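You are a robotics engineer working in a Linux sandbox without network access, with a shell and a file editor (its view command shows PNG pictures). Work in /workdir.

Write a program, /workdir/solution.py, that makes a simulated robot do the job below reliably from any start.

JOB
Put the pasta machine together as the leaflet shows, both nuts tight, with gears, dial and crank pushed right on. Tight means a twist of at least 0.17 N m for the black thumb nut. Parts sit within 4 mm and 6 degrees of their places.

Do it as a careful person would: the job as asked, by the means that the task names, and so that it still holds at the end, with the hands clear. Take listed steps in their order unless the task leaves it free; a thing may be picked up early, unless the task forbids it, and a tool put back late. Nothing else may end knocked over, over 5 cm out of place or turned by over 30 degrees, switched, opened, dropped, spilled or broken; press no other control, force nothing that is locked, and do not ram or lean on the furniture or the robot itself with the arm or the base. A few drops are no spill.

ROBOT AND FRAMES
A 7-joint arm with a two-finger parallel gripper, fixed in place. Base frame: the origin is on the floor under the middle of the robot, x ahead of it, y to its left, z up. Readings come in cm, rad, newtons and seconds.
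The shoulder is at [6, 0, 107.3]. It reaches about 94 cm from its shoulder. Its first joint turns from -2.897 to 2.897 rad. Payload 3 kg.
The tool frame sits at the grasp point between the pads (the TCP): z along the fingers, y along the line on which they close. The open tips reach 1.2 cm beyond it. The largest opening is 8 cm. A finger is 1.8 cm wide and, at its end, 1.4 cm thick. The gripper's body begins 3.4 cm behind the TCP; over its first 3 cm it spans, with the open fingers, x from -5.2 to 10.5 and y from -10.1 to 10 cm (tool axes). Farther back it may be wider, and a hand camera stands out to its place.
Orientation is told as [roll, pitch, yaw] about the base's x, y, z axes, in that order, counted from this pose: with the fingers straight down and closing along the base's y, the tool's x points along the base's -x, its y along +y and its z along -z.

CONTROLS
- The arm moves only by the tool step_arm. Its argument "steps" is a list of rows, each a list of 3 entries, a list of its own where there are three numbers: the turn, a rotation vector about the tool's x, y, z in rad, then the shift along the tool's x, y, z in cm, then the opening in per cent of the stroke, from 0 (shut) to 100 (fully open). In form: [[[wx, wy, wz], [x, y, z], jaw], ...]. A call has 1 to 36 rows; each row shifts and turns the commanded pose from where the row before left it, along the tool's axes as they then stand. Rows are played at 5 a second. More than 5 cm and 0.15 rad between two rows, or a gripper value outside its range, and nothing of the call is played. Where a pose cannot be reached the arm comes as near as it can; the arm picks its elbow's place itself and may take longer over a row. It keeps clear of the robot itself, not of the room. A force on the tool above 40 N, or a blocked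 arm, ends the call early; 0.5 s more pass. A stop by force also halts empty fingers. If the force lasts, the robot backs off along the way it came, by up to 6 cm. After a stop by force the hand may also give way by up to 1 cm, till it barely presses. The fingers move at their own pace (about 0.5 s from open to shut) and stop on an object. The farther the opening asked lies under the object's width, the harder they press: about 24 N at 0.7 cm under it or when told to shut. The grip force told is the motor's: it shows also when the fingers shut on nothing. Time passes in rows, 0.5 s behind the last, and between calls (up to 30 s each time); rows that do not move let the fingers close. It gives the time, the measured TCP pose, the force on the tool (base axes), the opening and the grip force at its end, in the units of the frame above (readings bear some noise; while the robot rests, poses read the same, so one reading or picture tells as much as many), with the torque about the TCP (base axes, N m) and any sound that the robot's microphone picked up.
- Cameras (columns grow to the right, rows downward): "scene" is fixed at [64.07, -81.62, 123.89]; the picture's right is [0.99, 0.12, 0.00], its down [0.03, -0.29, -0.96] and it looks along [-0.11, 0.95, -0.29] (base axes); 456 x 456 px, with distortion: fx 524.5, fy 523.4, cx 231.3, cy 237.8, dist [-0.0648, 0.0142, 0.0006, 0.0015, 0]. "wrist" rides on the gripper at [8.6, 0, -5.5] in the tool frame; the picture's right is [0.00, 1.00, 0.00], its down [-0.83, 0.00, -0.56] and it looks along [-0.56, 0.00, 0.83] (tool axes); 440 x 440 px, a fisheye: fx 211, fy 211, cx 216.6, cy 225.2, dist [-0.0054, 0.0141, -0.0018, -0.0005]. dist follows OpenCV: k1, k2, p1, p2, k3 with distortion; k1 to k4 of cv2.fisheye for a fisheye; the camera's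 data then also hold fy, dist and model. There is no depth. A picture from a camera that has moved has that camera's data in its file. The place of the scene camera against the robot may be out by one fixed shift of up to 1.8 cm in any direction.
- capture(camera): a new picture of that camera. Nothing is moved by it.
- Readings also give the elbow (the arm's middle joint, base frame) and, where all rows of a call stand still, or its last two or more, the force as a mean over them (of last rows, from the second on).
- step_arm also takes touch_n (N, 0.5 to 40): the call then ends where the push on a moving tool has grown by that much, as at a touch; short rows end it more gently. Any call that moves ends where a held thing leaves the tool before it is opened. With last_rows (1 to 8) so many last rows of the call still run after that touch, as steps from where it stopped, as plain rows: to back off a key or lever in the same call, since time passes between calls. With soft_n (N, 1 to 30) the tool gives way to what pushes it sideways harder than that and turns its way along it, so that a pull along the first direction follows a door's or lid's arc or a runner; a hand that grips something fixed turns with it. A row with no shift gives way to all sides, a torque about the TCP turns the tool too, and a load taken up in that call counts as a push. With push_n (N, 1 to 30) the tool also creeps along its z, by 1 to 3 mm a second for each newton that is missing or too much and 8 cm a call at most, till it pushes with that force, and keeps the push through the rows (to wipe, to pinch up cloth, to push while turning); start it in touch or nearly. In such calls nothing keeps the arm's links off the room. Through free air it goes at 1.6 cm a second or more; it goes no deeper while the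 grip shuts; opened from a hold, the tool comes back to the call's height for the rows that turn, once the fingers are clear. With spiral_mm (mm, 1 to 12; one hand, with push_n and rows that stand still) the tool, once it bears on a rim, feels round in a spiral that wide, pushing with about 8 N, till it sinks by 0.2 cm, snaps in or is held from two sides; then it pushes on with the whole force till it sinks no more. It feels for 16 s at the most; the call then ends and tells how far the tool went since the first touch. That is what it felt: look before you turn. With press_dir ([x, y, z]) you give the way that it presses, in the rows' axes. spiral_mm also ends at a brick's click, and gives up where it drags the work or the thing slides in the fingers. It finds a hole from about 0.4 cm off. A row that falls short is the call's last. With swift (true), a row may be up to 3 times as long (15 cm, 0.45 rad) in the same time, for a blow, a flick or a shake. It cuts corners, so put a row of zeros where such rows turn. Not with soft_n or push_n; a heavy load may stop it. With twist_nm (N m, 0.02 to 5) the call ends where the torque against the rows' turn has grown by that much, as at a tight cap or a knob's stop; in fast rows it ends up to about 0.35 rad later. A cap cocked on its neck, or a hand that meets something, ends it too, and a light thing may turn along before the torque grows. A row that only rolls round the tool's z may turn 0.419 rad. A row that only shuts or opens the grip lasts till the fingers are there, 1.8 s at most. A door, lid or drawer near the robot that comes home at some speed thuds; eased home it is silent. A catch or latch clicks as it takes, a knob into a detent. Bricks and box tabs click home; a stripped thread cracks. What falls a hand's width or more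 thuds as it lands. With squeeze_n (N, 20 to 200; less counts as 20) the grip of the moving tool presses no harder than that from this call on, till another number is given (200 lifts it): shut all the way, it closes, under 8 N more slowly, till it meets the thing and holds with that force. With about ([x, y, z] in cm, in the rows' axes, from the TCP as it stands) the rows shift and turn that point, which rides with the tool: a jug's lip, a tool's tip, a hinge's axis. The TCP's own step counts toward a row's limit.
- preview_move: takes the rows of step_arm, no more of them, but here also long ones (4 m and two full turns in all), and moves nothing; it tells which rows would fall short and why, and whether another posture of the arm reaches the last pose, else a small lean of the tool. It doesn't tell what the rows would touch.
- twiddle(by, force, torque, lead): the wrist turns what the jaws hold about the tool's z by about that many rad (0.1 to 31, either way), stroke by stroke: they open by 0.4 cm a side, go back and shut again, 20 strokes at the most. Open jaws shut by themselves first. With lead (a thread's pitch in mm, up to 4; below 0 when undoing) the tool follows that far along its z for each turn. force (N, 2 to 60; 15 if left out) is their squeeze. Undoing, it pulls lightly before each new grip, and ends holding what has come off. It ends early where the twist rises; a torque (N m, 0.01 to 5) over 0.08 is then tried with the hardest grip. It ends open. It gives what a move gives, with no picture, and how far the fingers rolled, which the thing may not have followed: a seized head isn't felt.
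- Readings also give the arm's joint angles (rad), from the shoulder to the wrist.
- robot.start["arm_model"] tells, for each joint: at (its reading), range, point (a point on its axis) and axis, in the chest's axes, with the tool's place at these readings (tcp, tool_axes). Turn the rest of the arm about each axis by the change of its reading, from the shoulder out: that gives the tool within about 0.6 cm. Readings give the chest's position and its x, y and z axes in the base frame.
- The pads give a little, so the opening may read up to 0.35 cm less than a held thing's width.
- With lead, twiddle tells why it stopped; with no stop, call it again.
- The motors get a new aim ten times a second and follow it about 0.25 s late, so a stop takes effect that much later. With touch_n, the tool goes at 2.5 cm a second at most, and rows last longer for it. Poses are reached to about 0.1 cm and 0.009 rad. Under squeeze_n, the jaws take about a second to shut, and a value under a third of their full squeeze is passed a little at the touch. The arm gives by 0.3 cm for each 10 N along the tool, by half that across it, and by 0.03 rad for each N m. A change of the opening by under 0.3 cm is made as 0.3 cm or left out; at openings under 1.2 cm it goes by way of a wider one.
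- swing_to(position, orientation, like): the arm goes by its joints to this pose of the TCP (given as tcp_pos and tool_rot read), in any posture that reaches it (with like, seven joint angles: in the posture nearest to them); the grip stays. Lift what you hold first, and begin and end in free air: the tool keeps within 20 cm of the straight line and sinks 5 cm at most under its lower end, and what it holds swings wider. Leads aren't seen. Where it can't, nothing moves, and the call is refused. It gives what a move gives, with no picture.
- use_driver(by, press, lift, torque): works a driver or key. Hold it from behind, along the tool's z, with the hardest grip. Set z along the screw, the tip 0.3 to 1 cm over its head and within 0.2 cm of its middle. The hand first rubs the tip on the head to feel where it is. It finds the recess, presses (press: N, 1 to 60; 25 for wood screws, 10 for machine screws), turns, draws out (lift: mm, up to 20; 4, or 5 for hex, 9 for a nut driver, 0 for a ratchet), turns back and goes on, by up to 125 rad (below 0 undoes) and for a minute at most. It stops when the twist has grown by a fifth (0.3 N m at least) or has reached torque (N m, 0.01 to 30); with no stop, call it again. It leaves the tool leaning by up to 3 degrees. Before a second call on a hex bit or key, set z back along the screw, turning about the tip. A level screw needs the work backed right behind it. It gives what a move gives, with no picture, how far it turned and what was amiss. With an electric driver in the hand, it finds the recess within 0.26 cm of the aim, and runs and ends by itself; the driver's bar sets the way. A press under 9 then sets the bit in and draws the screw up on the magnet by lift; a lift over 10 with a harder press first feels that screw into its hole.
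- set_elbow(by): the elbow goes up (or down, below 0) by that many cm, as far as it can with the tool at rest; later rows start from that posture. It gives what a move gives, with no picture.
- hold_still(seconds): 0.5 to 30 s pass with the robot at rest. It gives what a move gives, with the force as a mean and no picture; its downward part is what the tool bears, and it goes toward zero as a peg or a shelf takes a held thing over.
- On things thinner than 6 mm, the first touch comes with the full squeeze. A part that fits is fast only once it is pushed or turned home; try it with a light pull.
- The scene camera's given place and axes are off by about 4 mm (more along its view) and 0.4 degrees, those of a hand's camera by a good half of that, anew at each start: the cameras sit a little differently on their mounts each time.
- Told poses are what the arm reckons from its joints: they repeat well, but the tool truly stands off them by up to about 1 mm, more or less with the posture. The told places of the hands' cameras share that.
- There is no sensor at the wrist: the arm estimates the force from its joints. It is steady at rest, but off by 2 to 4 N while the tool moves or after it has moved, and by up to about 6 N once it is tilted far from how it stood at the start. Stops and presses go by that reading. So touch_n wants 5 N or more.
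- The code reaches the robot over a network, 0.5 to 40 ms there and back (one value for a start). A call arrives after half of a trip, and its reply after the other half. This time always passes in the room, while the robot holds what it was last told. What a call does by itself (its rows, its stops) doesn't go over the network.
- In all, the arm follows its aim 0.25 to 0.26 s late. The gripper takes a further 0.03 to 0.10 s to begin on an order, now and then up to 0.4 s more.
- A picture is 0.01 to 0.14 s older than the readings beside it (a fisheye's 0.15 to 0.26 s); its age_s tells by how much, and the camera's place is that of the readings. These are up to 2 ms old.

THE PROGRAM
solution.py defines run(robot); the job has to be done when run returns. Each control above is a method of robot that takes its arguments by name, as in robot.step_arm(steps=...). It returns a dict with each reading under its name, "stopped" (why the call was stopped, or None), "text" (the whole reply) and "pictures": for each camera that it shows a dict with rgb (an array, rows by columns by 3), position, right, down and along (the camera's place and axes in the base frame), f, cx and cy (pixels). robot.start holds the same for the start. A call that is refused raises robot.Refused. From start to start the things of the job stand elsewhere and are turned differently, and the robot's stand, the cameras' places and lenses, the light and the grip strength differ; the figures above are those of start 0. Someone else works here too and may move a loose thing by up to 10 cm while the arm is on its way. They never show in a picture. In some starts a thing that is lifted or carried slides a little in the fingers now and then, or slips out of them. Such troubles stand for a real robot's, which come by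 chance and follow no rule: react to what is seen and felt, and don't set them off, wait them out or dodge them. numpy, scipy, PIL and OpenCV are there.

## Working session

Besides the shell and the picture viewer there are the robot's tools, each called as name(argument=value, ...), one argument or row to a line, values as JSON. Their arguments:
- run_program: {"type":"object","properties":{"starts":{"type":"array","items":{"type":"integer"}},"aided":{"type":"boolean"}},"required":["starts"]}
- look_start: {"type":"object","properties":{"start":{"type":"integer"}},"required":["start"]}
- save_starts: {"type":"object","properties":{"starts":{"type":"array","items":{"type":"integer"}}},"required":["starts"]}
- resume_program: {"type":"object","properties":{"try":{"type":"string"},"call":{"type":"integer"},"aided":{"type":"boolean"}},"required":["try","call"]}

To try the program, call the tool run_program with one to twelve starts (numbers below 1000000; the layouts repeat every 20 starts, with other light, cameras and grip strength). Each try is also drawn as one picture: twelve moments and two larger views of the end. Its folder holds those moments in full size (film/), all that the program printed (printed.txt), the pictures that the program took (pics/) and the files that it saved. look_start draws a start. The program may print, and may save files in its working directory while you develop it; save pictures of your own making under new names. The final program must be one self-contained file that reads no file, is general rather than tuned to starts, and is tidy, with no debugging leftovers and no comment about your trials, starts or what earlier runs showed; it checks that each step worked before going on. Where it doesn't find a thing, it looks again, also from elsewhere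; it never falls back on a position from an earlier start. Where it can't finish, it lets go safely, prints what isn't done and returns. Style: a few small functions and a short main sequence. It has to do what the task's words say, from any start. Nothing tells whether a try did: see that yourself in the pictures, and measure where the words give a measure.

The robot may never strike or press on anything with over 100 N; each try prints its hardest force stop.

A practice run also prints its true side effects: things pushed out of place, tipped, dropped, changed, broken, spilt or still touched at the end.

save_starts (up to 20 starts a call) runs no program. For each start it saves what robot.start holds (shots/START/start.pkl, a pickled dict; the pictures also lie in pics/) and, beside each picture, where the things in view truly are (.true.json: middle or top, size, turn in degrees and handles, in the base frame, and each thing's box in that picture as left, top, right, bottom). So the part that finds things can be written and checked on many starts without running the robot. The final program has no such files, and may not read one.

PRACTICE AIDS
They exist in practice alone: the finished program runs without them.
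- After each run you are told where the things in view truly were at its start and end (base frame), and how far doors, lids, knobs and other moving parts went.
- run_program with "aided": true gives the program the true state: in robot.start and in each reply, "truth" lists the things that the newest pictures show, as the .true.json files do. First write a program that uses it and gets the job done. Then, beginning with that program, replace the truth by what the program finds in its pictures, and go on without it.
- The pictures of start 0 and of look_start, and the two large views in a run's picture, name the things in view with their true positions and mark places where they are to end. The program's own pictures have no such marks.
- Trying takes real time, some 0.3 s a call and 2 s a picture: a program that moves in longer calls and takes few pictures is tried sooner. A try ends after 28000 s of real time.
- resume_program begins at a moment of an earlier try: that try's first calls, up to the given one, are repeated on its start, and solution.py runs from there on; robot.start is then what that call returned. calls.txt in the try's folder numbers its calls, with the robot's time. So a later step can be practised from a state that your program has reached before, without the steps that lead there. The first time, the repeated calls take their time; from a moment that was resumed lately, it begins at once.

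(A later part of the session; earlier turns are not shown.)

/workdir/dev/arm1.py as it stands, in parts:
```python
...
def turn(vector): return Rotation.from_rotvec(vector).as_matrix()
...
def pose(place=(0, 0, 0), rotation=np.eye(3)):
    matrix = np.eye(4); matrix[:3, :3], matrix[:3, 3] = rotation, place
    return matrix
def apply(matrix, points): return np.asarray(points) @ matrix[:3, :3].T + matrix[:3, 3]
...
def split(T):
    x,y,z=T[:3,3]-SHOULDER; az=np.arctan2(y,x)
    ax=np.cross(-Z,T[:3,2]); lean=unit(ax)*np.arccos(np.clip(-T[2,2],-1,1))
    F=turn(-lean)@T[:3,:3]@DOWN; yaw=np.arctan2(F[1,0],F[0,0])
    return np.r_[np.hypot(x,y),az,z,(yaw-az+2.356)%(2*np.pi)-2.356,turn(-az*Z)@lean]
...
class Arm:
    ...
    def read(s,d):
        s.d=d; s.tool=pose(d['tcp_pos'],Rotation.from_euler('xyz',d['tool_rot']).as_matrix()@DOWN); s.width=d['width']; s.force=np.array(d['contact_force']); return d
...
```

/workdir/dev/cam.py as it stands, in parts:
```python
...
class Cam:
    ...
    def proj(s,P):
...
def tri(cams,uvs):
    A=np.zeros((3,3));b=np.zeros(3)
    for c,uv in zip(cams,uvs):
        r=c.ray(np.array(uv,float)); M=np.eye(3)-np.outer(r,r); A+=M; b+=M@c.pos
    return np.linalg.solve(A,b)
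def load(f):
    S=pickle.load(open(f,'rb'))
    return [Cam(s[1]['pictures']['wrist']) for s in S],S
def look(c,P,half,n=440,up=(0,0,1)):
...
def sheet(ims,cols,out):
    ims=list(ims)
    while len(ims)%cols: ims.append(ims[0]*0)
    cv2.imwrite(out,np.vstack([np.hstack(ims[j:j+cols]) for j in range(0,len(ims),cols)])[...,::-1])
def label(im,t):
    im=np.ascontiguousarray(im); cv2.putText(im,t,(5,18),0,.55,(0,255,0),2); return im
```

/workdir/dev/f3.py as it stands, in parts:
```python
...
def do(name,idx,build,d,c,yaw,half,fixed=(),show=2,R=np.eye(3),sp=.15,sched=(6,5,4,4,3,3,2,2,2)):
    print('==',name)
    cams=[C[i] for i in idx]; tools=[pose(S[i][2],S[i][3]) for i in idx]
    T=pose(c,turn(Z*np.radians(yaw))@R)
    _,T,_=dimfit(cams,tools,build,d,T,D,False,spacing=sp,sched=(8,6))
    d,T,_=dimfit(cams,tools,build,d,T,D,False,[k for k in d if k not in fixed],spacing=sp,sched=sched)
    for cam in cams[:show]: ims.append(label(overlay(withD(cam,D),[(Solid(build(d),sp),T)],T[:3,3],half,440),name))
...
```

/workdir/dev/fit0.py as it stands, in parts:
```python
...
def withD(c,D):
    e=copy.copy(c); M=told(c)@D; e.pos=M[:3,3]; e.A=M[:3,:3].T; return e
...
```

```bash
cd /workdir; cat dev/ov.py dev/f3.py dev/s1.py; cat solution.py; python3 -c "
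import json;d=json.load(open('shots/0/pics/000_scene.true.json'));print(json.dumps(d)[:3500])"; ls shots/0 shots/0/pics
```

```text
from cam import *
from geo import *
def overlay(c,items,P,half,n=600,col=(0,255,0)):
    im,fw=look(c,P,half,n); im=np.ascontiguousarray(im)
    for solid,T in items:
        p=solid.outline(apply(inv(T),c.pos))[0]
        W=apply(T,p)
        for u,v in fw(W):
            if 0<=u<n and 0<=v<n: cv2.circle(im,(int(round(u*16)),int(round(v*16))),14,col,-1,cv2.LINE_AA,4)
    return im
from fit0 import *
np.set_printoptions(suppress=True,precision=3,linewidth=150)
def frame(d):
    P=[box(9.98,6.48,(0,1.2))]+mirrored(box((7.32,8.28),4.97,(1.2,5.07)),X)
    P+=mirrored(np.vstack([box((7.32,8.28),(3.07,4.97),(5.07,9.78)),box((7.32,8.28),(3.2,4.97),(9.78,10.09))]),X,Y)
    return P+[rod(Z,(10.09,12.18),.3,(s*7.8,-s*4.1,0),16) for s in(1,-1)]
C,S=load('../runs/004_start14/shots.pkl'); idx=[15,16,17,19,20]
cams=[C[i] for i in idx]; tools=[pose(S[i][2],S[i][3]) for i in idx]
_,T,D=dimfit(cams,tools,frame,{},pose([44,-.6,74.57],turn(Z*np.radians(-101))),np.eye(4),freeT=(0,1,3,4,5),sched=(12,10,8,6,4,3,2,2))
C,S=load('../runs/005_start14/shots.pkl')
ims=[]
def do(name,idx,build,d,c,yaw,half,fixed=(),show=2,R=np.eye(3),sp=.15,sched=(6,5,4,4,3,3,2,2,2)):
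    print('==',name)
    cams=[C[i] for i in idx]; tools=[pose(S[i][2],S[i][3]) for i in idx]
    T=pose(c,turn(Z*np.radians(yaw))@R)
    _,T,_=dimfit(cams,tools,build,d,T,D,False,spacing=sp,sched=(8,6))
    d,T,_=dimfit(cams,tools,build,d,T,D,False,[k for k in d if k not in fixed],spacing=sp,sched=sched)
    for cam in cams[:show]: ims.append(label(overlay(withD(cam,D),[(Solid(build(d),sp),T)],T[:3,3],half,440),name))
def bearing(d): return [box(d['t'],d['l'],(-d['h'],d['h2']))]+mirrored(box((d['f0'],d['f1']),(d['f2'],d['f3']),(-d['fh'],d['fh'])),X,Y)
do('upper',[23,24,25],bearing,dict(t=.55,l=3,h=1.25,h2=1.25,f0=.55,f1=.85,f2=2.7,f3=3.6,fh=1.25),[48.5,25.7,76.55],-90,5,('h',))
def lower(d): return [box(d['t'],d['l'],(-d['h'],d['n'])),box(d['t'],d['n0'],(d['n'],d['h2']))]+mirrored(box(d['t'],(d['n1'],d['l']),(d['n'],d['h2'])),Y)+mirrored(box((d['f0'],d['f1']),(d['f2'],d['f3']),(-d['h'],d['fh'])),X,Y)
do('lower',[32,35,33,34],lower,dict(t=.55,l=3,h=1.25,h2=1.25,f0=.55,f1=.85,f2=2.7,f3=3.6,fh=1.25,n=.85,n0=.85,n1=1.85),[31.6,17.6,76.5],132,5,('h',),R=turn(X*-.24))
def gear(d): return [rod(X,(-d['l'],d['m']),d['r']),rod(X,(d['m'],d['l']),d['h']),rod(X,(-d['l']-.03,d['l']+.03),d['b'])]
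do('gear',[0,2,1,3],gear,dict(l=1.1,m=.1,r=1.25,h=.7,b=.42),[39.8,-28.2,76.95],-98,2.5,sp=.1)
def roller(d): return [rod(X,(-d['l'],d['l']),d['r']),rod(X,(-d['e'],d['e']),d['s']),rod(X,(-d['c'],d['c']),d['cr'])]
do('roller',[12,9,7,8,10,11],roller,dict(l=6.9,r=1.25,e=11,s=.4,c=7.1,cr=.55),[56.6,-37.1,76.95],-93,12)
def cover(d): return mirrored(box((d['x0'],d['x1']),d['y'],.3),X)+mirrored(box(d['x0'],(d['y0'],d['y1']),.3),Y)+mirrored(box((d['x2'],d['x0']),d['y0'],.3),X)+[rod(Z,(-.3,.33),d['r'],(s*d['hx'],-s*d['hy'],0),16) for s in (1,-1)]
do('cover',[13,14,15,16,12],cover,dict(x0=6.8,x1=8.8,y=5.1,y0=1.2,y1=2.5,x2=5.6,r=.42,hx=7.8,hy=4.1),[48.3,-34.4,76.45],-95,11)
def hopper(d):
    side=np.vstack([box(d['x'],(d['y']-d['w'],d['y']),(d['z1'],d['z']))])
    return mirrored(side,Y)+mirrored(box((d['x']-d['w'],d['x']),d['y']-d['w'],(d['z1'],d['z'])),X)+[np.vstack([box(d['x'],d['y'],(d['z1'],d['z1']-.01)),box(d['x'],d['y2'],(d['z2'],d['z2']+.01))]),box(d['x'],d['y3'],(-d['z'],d['z2']))]
do('hopper',[19,18,17],hopper,dict(x=5.5,y=2.4,w=.25,z=1.9,z1=.6,y2=1.4,z2=-1.2,y3=1.1),[66.3,-13,77.25],88,7,('z',))
def catcher(d): return mirrored(box(d['x'],(d['y']-.15,d['y']),(0,d['z'])),Y)+mirrored(box((d['x']-.15,d['x']),d['y']-.15,(0,d['z'])),X)+[box(d['x'],d['y'],(0,.15)),box(d['hx'],(-d['hy'],-d['y']),(d['h0'],d['h1']))]
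do('catcher',[20,21],catcher,dict(x=6.4,y=5,z=1.8,hx=1.5,hy=5.6,h0=.2,h1=2.6),[63.8,5.5,75.35],-90,9)
def dial(d): return [rod(X,(-1.1,d['l']),d['r']),rod(X,(-d['l'],-1.1),d['r2']),rod(X,(0,d['l']+.03),d['b'])]
do('dial',[29,30,31],dial,dict(l=1.4,r=1.55,r2=1.45,b=.5),[35.8,32.3,77.25],-96,3,sp=.1)
def crank(d): return [rod(X,(d['a0'],3.9),d['r']),box((d['a0'],d['a1']),(0,d['ay']),d['az']),rod(X,(d['e'],d['a0']),d['hr'],(0,d['hy'],0))]
do('crank',[26,27,28],crank,dict(a0=0,a1=.5,r=.8,ay=5.2,az=.6,e=-3.9,hr=.75,hy=4.9),[42.8,34.2,76.95],-91,7,sp=.1)
sheet(ims[:8],4,'../v/a.png');sheet(ims[8:],5,'../v/b.png')
pickle.dump(D,open('D14.pkl','wb'))
from ov import *
import sys
ims=[]
for st in map(int,sys.argv[1:]):
    C,S=load(f'../runs/009_start{st}/shots.pkl')
    f=S[-1][1]['truth'][0]; F=pose(np.array(f['centre'])-6.1*Z,turn(Z*np.radians(f['yaw'])))
    o=apply(F,[-56,36,2]); res=.12; w,h=112,64
    a=np.arange(int(w/res))*res; b=np.arange(int(h/res))*res
    P=o+a[None,:,None]*F[:3,0]-b[:,None,None]*F[:3,1]
    cs=[c for c,s in zip(C,S) if s[0]=='survey']
    d=np.array([np.linalg.norm(P-c.pos,axis=-1) for c in cs]).argmin(0)
    im=np.zeros(P.shape,np.uint8)
    for i,c in enumerate(cs): im[d==i]=c.ortho(o,F[:3,0],-F[:3,1],w,h,res)[d==i]
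    ims.append(label(im,str(st)))
sheet(ims,2,'../v/a.png')
import numpy as np, cv2, pickle
from scipy.spatial.transform import Rotation
X, Y, Z = np.eye(3)
inv=np.linalg.inv
def turn(vector): return Rotation.from_rotvec(vector).as_matrix()
def rotvec(R): return Rotation.from_matrix(R).as_rotvec()
def pose(place=(0, 0, 0), rotation=np.eye(3)):
    matrix = np.eye(4); matrix[:3, :3], matrix[:3, 3] = rotation, place
    return matrix
def apply(matrix, points): return np.asarray(points) @ matrix[:3, :3].T + matrix[:3, 3]
def unit(v): return v / (np.linalg.norm(v, axis=-1, keepdims=True) + 1e-12)
DOWN=np.diag([-1.,1,-1]); SHOULDER=np.array([6,0,107.3])
def split(T):
    x,y,z=T[:3,3]-SHOULDER; az=np.arctan2(y,x)
    ax=np.cross(-Z,T[:3,2]); lean=unit(ax)*np.arccos(np.clip(-T[2,2],-1,1))
    F=turn(-lean)@T[:3,:3]@DOWN; yaw=np.arctan2(F[1,0],F[0,0])
    return np.r_[np.hypot(x,y),az,z,(yaw-az+2.356)%(2*np.pi)-2.356,turn(-az*Z)@lean]
def join(s):
    r,az,z,yaw=s[:4]; A=turn(az*Z)
    return pose(SHOULDER+A@[r,0,z],A@turn(s[4:])@turn(yaw*Z)@DOWN)
LOG=open('log.txt','w')
def log(*a): print(*a,file=LOG,flush=True)
class Arm:
    def __init__(s,robot):
        s.r=robot; s.read(robot.start); s.aim=s.tool.copy(); s.jaw=s.width; s.shots=[]
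    def read(s,d):
        s.d=d; s.tool=pose(d['tcp_pos'],Rotation.from_euler('xyz',d['tool_rot']).as_matrix()@DOWN); s.width=d['width']; s.force=np.array(d['contact_force']); return d
    def play(s,path,**k):
        for i in range(0,len(path),36):
            rows=[]
            for T in path[i:i+36]:
                e=inv(s.aim)@T; rows.append([rotvec(e[:3,:3]).tolist(),e[:3,3].tolist(),float(np.clip(s.jaw/.08,0,100))]); s.aim=T
            d=s.read(s.r.step_arm(steps=rows,**k))
            err=s.tool[:3,3]-s.aim[:3,3]
            log('mv',s.tool[:3,3],'err',err.round(2),rotvec(s.tool[:3,:3]@s.aim[:3,:3].T).round(3),'F',s.force,'w',s.width,d['grasp_force'],d['stopped'] or '')
            if d['stopped'] or np.linalg.norm(err)>.6: s.aim=s.tool.copy(); return False
        return True
    def line(s,T,step=3,rest=0,**k):
        A=s.aim; w=rotvec(A[:3,:3].T@T[:3,:3]); dp=T[:3,3]-A[:3,3]
        n=int(max(1,np.ceil(np.linalg.norm(dp)/step),np.ceil(np.linalg.norm(w)/.14)))
        return s.play([pose(A[:3,3]+dp*i/n,A[:3,:3]@turn(w*i/n)) for i in range(1,n+1)]+[T]*rest,**k)
    def arc(s,T,rest=0):
        a,b=split(s.aim),split(T); d=b-a
        n=int(1+max(np.linalg.norm([d[0],d[1]*max(a[0],b[0]),d[2]])/4.5,(abs(d[1]+d[3])+np.linalg.norm(d[4:])+abs(d[1])*max(np.linalg.norm(a[4:]),np.linalg.norm(b[4:])))/.14))
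        return s.play([join(a+d*i/n) for i in range(1,n+1)]+[T]*rest)
    def travel(s,T,h=97):
        if s.aim[2,3]<h: s.line(pose(Z*(h-s.aim[2,3]))@s.aim)
        s.arc(pose(Z*max(0,h-T[2,3]))@T); s.line(T,rest=2)
    def snap(s,name,camera='wrist'):
        d=s.r.capture(camera=camera); s.shots.append((name,d,s.tool[:3,3].copy(),s.tool[:3,:3].copy(),s.d)); return d
    def save(s): pickle.dump(s.shots,open('shots.pkl','wb'))
def truth(d,n,k=0): return [t for t in d['truth'] if t['name']==n][k]
def run(robot):
    a=Arm(robot); f=truth(robot.start,'pasta machine frame')
    F=pose(np.array(f['centre'])-6.1*Z,turn(Z*np.radians(f['yaw'])))
    def view(name,P,yaw,elev,dist,pitch=0,roll=0,zmin=88):
        yaw,elev=np.radians([yaw,elev])
        cam=np.array(P)+turn(yaw*Z)@np.array([-np.cos(elev),0,np.sin(elev)])*dist
        R=turn(yaw*Z)@turn(pitch*Y)@turn(roll*X)@DOWN
        T=F@pose(cam-R@[8.6,0,-5.5],R)
        if not -1.95<split(T)[3]<3.45: return
        a.travel(T,96); a.snap(name)
    view('first',[0,0,5],90,65,28)
    view('cal',[0,0,5],0,80,20,pitch=.35)
    view('cal',[0,0,5],90,42,22,pitch=-.45)
    view('cal',[0,0,5],180,80,20,pitch=.35)
    for x,y in ((-38,-8),(-30,4),(-22,-10),(-8,4),(8,4),(22,-8),(34,0)):
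        view('survey',[x,y,0],90,90,28)
    a.shots.append(('start',robot.start,None,None,None))
    a.save()
{"time_s": 0.0, "things": [{"name": "pasta machine frame", "centre": [43.6, 44.3, 80.6], "size": [20.0, 13.0, 12.2], "yaw": -36.0, "tilt": 0, "foot_top_z": [74.5, 86.7], "box": [164, 219, 254, 289]}, {"name": "lower bearing", "centre": [5.7, 61.2, 76.3], "size": [1.7, 7.2, 2.5], "yaw": -179.0, "tilt": 12, "foot_top_z": [74.5, 78.2], "box": [83, 233, 98, 252]}, {"name": "upper bearing", "centre": [24.6, 79.1, 76.5], "size": [1.7, 7.2, 2.5], "yaw": 132.0, "tilt": 0, "foot_top_z": [75.3, 77.8], "box": [156, 221, 178, 233]}, {"name": "roller wiper", "centre": [31.0, 69.1, 76.4], "size": [14.4, 0.4, 2.2], "yaw": -46.0, "tilt": 0, "foot_top_z": [75.3, 77.5], "box": [167, 228, 193, 246]}, {"name": "pasta roller", "centre": [74.4, 24.2, 76.9], "size": [2.5, 2.5, 22.0], "yaw": -138.0, "tilt": 90, "foot_top_z": [75.7, 78.2], "box": [301, 283, 376, 322]}, {"name": "brass gear", "centre": [56.2, 18.6, 76.9], "size": [2.6, 2.6, 2.2], "yaw": 127.0, "tilt": 90, "foot_top_z": [75.6, 78.2], "box": [240, 301, 255, 314]}, {"name": "lower bearing", "centre": [21.2, 47.8, 76.5], "size": [1.7, 7.2, 2.5], "yaw": 69.0, "tilt": 0, "foot_top_z": [75.3, 77.8], "box": [115, 251, 141, 265]}, {"name": "upper bearing", "centre": [30.5, 58.1, 76.5], "size": [1.7, 7.2, 2.5], "yaw": -46.0, "tilt": 0, "foot_top_z": [75.3, 77.8], "box": [158, 241, 182, 255]}, {"name": "roller wiper", "centre": [34.6, 72.6, 76.4], "size": [14.4, 0.4, 2.2], "yaw": -46.0, "tilt": 0, "foot_top_z": [75.3, 77.5], "box": [180, 226, 207, 243]}, {"name": "pasta roller", "centre": [79.0, 28.0, 76.9], "size": [2.5, 2.5, 22.0], "yaw": -138.0, "tilt": 90, "foot_top_z": [75.7, 78.2], "box": [320, 278, 395, 314]}, {"name": "brass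 gear", "centre": [60.1, 14.0, 76.9], "size": [2.6, 2.6, 2.2], "yaw": 127.0, "tilt": 90, "foot_top_z": [75.6, 78.2], "box": [257, 311, 273, 325]}, {"name": "thickness dial", "centre": [13.7, 59.7, 77.2], "size": [3.2, 3.2, 2.8], "yaw": 130.0, "tilt": 90, "foot_top_z": [75.6, 78.8], "box": [108, 235, 122, 248]}, {"name": "pasta crank", "centre": [19.0, 67.7, 76.9], "size": [6.4, 1.6, 7.8], "yaw": -136.0, "tilt": 90, "foot_top_z": [76.1, 77.7], "box": [131, 228, 150, 242]}, {"name": "roller cover", "centre": [66.6, 20.3, 76.4], "size": [17.6, 10.2, 0.6], "yaw": -50.0, "tilt": 0, "foot_top_z": [76.1, 76.7], "box": [255, 289, 347, 333]}, {"name": "feed hopper", "centre": [63.3, 47.7, 77.2], "size": [11.0, 4.8, 3.8], "yaw": -45.0, "tilt": 0, "foot_top_z": [75.3, 79.1], "box": [264, 248, 307, 276]}, {"name": "flour catcher", "centre": [51.6, 59.4, 76.6], "size": [12.8, 10.6, 2.6], "yaw": -45.0, "tilt": 0, "foot_top_z": [75.3, 77.9], "box": [220, 239, 273, 262]}]}
shots/0:
pics
start.pkl

shots/0/pics:
000_scene.json
000_scene.png
000_scene.true.json
000_wrist.json
000_wrist.png
000_wrist.true.json
```

View /workdir/start0/pics/000_scene.png

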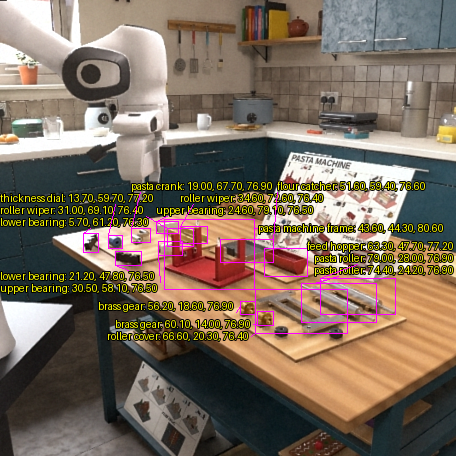

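```bash
cd /workdir/dev; python3 s1.py 0 1 15 16; cp ../v/a.png ../v/m1.png; python3 - <<'E'
from cam import *
C,S=load('../runs/005_start14/shots.pkl')
print([ (i,s[0]) for i,s in enumerate(S)])
ims=[label(np.rot90(C[i].rgb,2).copy(),str(i)) for i in (0,2,4,5,7,13,17,20,23,26,29,32)]
sheet(ims,4,'../v/m2.png')
E
```

```text
[(0, 'ss gear -98 35'), (1, 'ss gear -98 60'), (2, 'ss gear -8 40'), (3, 'ss gear 82 35'), (4, 'ss gear 82 35'), (5, 'ss gear 82 60'), (6, 'ss gear -8 85'), (7, ' roller -93 30'), (8, ' roller -3 50'), (9, ' roller -3 85'), (10, ' roller 87 30'), (11, ' roller -3 50'), (12, ' roller -3 60'), (13, 'r cover -5 80'), (14, 'r cover -95 50'), (15, 'r cover 85 50'), (16, 'r cover -5 35'), (17, ' hopper 0 85'), (18, ' hopper 0 35'), (19, ' hopper 90 35'), (20, 'catcher 0 70'), (21, 'catcher 0 35'), (22, 'r wiper 0 45'), (23, 'bearing 0 50'), (24, 'bearing 0 85'), (25, 'bearing 90 40'), (26, 'a crank 0 85'), (27, 'a crank 0 45'), (28, 'a crank 90 40'), (29, 'ss dial 84 35'), (30, 'ss dial -6 40'), (31, 'ss dial -6 85'), (32, 'bearing 132 35'), (33, 'bearing -48 35'), (34, 'bearing 42 50'), (35, 'bearing 132 85')]
```

View /workdir/v/m1.png

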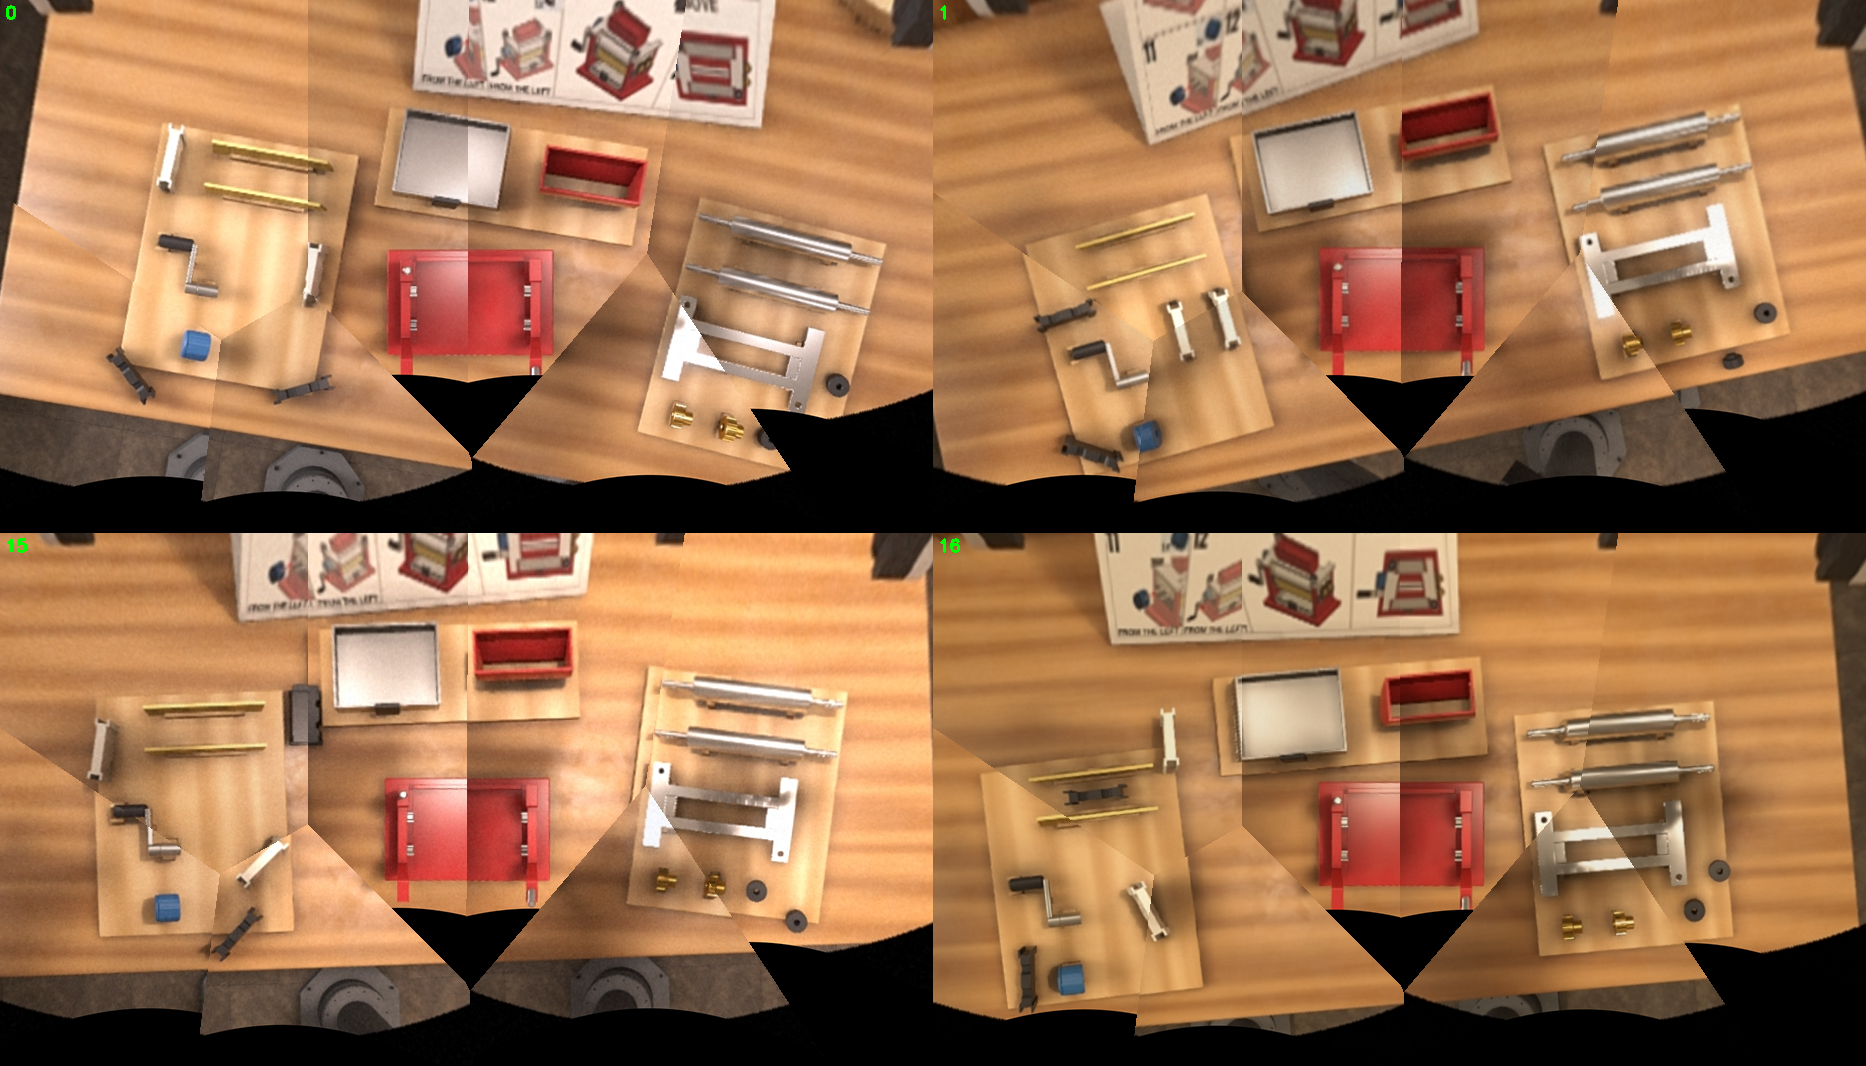

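View /workdir/v/m2.png

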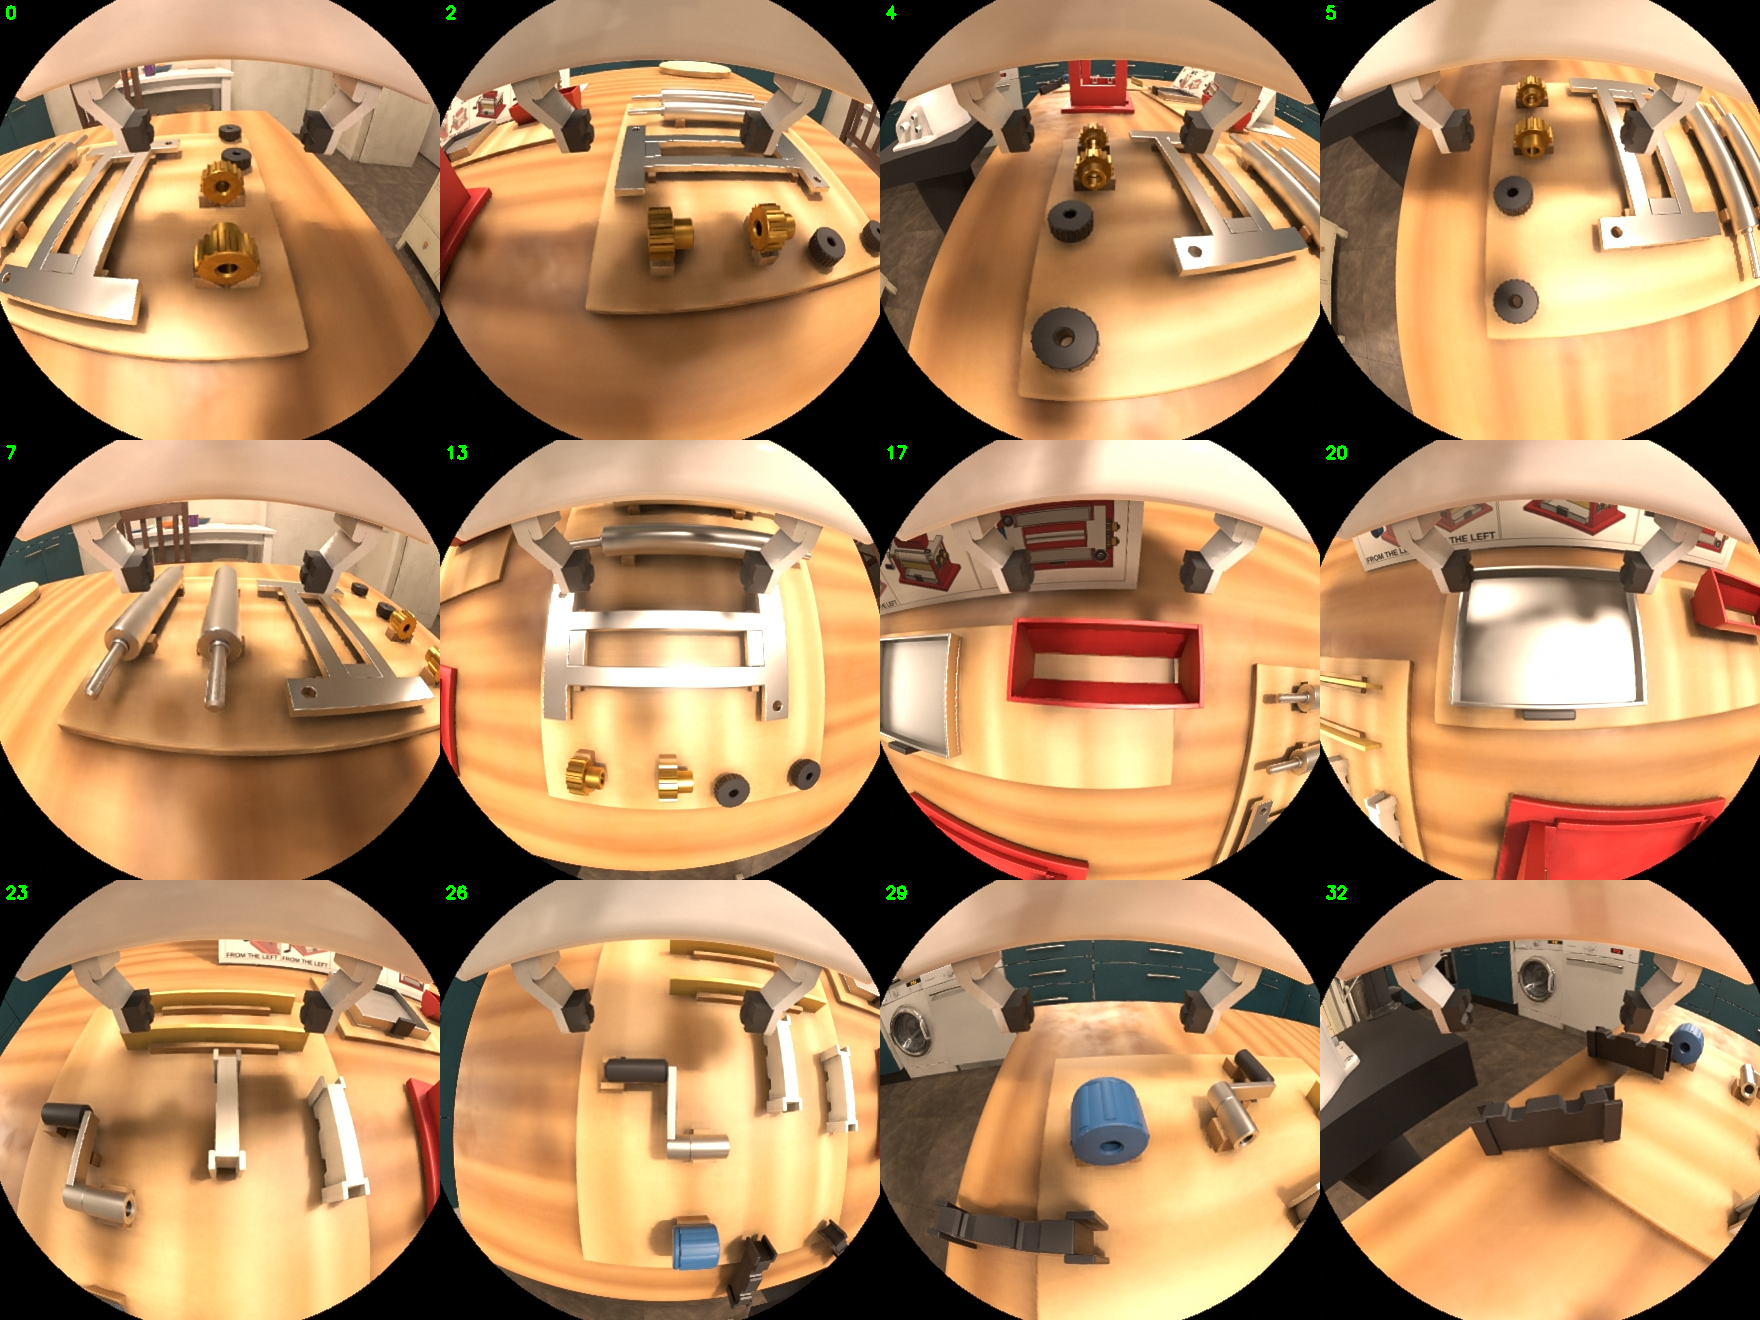

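```bash
cd /workdir/dev; python3 - <<'E'
import json,pickle,numpy as np
from cam import *
for s in range(20):
    d=json.load(open(f'../shots/{s}/pics/000_scene.true.json'))['things']; f=d[0]
    st=pickle.load(open(f'../shots/{s}/start.pkl','rb')); c=Cam(st['pictures']['wrist'])
    p=np.array(f['centre']); az=np.degrees(np.arctan2(p[1],p[0]-6))
    print(s,f['foot_top_z'][0],'az %.0f r %.0f yawrel %.0f'%(az,np.hypot(p[0]-6,p[1]),f['yaw']+90-az),'uv',c.proj(p).round(0),st['tcp_pos'],np.round(st['chest position'],1))
print(json.dumps(st['arm_model']))
print({k:v for k,v in st['pictures']['wrist'].items() if k!='rgb'})
E
cat > f4.py <<'E'
exec(open('f3.py').read().split("def bearing")[0])
c=C[4]; 
P=[tri([withD(C[i],D) for i in (4,5,13)],[(439-u,439-v) for u,v in uv]) for uv in ([(184,336),(197,300),(365,332)],[(190,214),(192,192),(292,348)])]
print(P)
def nut(d): return [rod(Z,(-d['h'],d['h']),d['r']),rod(Z,(0,d['h']+.02),d['b'])]
for p in P: do('nut',[4,5,6,13,2],nut,dict(h=.5,r=1.1,b=.32),p-[0,0,.4],0,2,sp=.1,show=3)
sheet(ims,3,'../v/a.png')
E
python3 f4.py
```

```text
0 74.5 az 50 r 58 yawrel 4 uv [385. 205.] [37.57, 12.25, 103.11] [  0.    0.  107.3]
1 74.5 az -39 r 41 yawrel -18 uv [272. 188.] [35.08, -33.78, 101.24] [ -0.    0.  107.3]
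2 74.5 az 46 r 45 yawrel 23 uv [370. 107.] [47.52, 9.9, 103.0] [  0.   -0.  107.3]
3 74.5 az 35 r 56 yawrel 10 uv [238. 238.] [39.6, 28.03, 101.9] [  0.   -0.  107.3]
4 74.5 az 39 r 53 yawrel 7 uv [239. 181.] [43.57, 30.19, 105.35] [ -0.    0.  107.3]
5 74.5 az 39 r 55 yawrel -12 uv [283. 199.] [42.36, 23.69, 104.15] [ -0.    0.  107.3]
6 74.5 az 39 r 60 yawrel -11 uv [233. 310.] [18.17, 34.33, 102.72] [  0.   -0.  107.3]
7 74.5 az 40 r 62 yawrel 1 uv [243. 287.] [28.89, 34.87, 101.31] [ -0.   -0.  107.3]
8 74.5 az 45 r 56 yawrel 15 uv [168. 303.] [9.45, 51.74, 105.68] [  0.    0.  107.3]
9 74.5 az 53 r 60 yawrel -7 uv [223. 275.] [19.09, 46.74, 104.15] [ -0.   -0.  107.3]
10 74.5 az 45 r 50 yawrel -20 uv [281. 168.] [40.68, 26.47, 101.93] [ -0.   -0.  107.3]
11 74.5 az 49 r 43 yawrel -21 uv [157. 130.] [39.42, 39.83, 99.86] [  0.   -0.  107.3]
12 74.5 az 49 r 52 yawrel 11 uv [375. 169.] [38.86, 6.41, 109.89] [ -0.   -0.  107.3]
13 74.5 az 6 r 60 yawrel -8 uv [287. 242.] [49.9, -7.27, 104.8] [  0.    0.  107.3]
14 74.5 az -1 r 38 yawrel -10 uv [332. 167.] [43.88, -18.59, 103.88] [ -0.   -0.  107.3]
15 74.5 az 57 r 50 yawrel -14 uv [262.  95.] [42.82, 35.42, 108.44] [  0.   -0.  107.3]
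16 74.5 az 32 r 55 yawrel 8 uv [147. 255.] [33.09, 43.77, 106.12] [ -0.   -0.  107.3]
17 74.5 az 53 r 51 yawrel -7 uv [397. 107.] [48.75, 8.05, 107.11] [  0.    0.  107.3]
18 74.5 az 41 r 53 yawrel 7 uv [251. 176.] [44.43, 30.03, 102.54] [  0.   -0.  107.3]
19 74.5 az 56 r 49 yawrel -14 uv [223. 230.] [16.44, 38.87, 110.5] [  0.   -0.  107.3]
{"at": [1.28927, -0.47211, 0.01728, 2.45952, 0.00855, 1.15366, 1.30132], "range": [[-2.86234, 2.86234], [-1.72788, 1.72788], [-2.86234, 2.86234], [0.10472, 3.03687], [-2.86234, 2.86234], [-0.57596, 3.12414], [-3.64774, 2.07694]], "point": [[6.0, 0.0, 0.0], [6.0, 0.0, 0.0], [2.01, -13.81, 28.14], [3.91, -6.71, 31.89], [14.09, 30.37, 23.9], [14.09, 30.37, 23.9], [16.43, 38.86, 13.21]], "axis": [[0.0, 0.0, 1.0], [-0.9606, 0.2778, 0.0], [-0.1264, -0.4369, 0.8906], [-0.9648, 0.2631, -0.0078], [0.2436, 0.8814, -0.4046], [-0.9639, 0.2664, -0.0001], [0.0002, 0.0005, -1.0]], "slides": [false, false, false, false, false, false, false], "tcp": [16.44, 38.86, 3.21], "tool_axes": [[-1.0, 0.0002, -0.0002], [0.0002, 1.0, 0.0005], [0.0002, 0.0005, -1.0]]}
{'position': array([  7.88,  38.93, 116.  ]), 'right': array([-4.0e-04,  1.0e+00,  1.7e-03]), 'down': array([ 8.261e-01, -6.000e-04,  5.635e-01]), 'along': array([ 0.5635,  0.0016, -0.8261]), 'f': 211.0, 'cx': 216.6, 'cy': 225.2, 'fy': 211.0, 'dist': array([-0.0054,  0.0141, -0.0018, -0.0005]), 'model': 'fisheye', 'age_s': 0.227}
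rms [0.3  0.38 0.28 0.4  0.33] meanw 0.57
{}
T [44.12 -0.52 74.57] [   0.15   -0.01 -100.68] D [ 0.205 -0.258 -0.121] [ 0.001  0.004 -0.004]
[array([ 37.186, -44.852,  76.335]), array([ 37.705, -38.127,  76.645])]
== nut
rms [1.46 1.39 1.36 1.66 1.15] meanw 0.38
{'h': 0.5, 'r': 1.1, 'b': 0.32}
T [ 37.27 -44.84  75.98] [ 0.48 -2.93 -9.21] D [ 0.205 -0.258 -0.121] [ 0.001  0.004 -0.004]
rms [0.49 0.47 0.48 0.41 0.43] meanw 0.4
{'h': 0.71, 'r': 1.25, 'b': 0.34}
T [ 37.14 -44.93  76.19] [ -1.32   2.74 -10.62] D [ 0.205 -0.258 -0.121] [ 0.001  0.004 -0.004]
== nut
rms [1.32 1.48 1.69 1.36 1.27] meanw 0.44
{'h': 0.5, 'r': 1.1, 'b': 0.32}
T [ 37.74 -38.19  76.36] [ 2.95 -3.07 -6.74] D [ 0.205 -0.258 -0.121] [ 0.001  0.004 -0.004]
rms [0.47 0.32 0.38 0.43 0.31] meanw 0.55
{'h': 0.47, 'r': 1.28, 'b': 0.33}
T [ 37.63 -38.24  76.43] [-0.43  1.23 -5.2 ] D [ 0.205 -0.258 -0.121] [ 0.001  0.004 -0.004]
```

View /workdir/v/a.png

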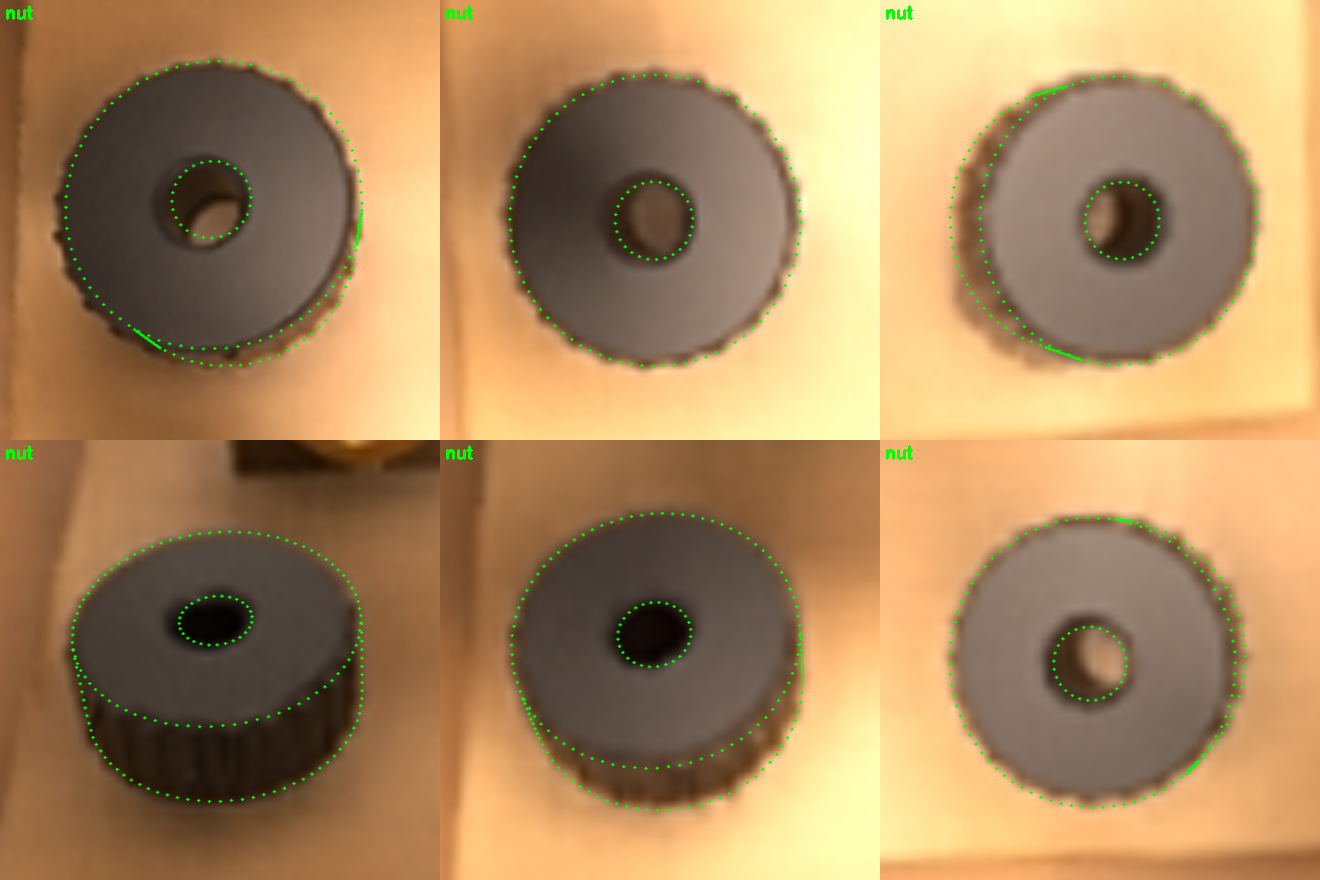

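```bash
cd /workdir/dev; cat > t1.py <<'E'
from fit0 import *
D=pickle.load(open('D14.pkl','rb'))
C,S=load('../runs/005_start14/shots.pkl')
ims=[label(look(withD(C[i],D),[37.63,-38.24,76.2],2.5,300)[0],str(i)) for i in (0,2,7,10)]
for st,xy in ((1,(40,-7.3)),(10,None),(19,None)):
    C,S=load(f'../runs/009_start{st}/shots.pkl')
    f=S[-1][1]['truth'][0]; F=pose(np.array(f['centre'])-6.1*Z,turn(Z*np.radians(f['yaw'])))
    for i in (-3,-2):
        ims.append(label(look(C[i],apply(F,[38,-4,1.5]),14,600)[0],str(st)))
a=np.hstack(ims[:4]+[ims[0]*0]*2); b=np.vstack([np.hstack(ims[4:7]),np.hstack(ims[7:10])])
cv2.imwrite('../v/a.png',np.vstack([a,b])[...,::-1])
E
python3 t1.py
```

```text
(no output)
```

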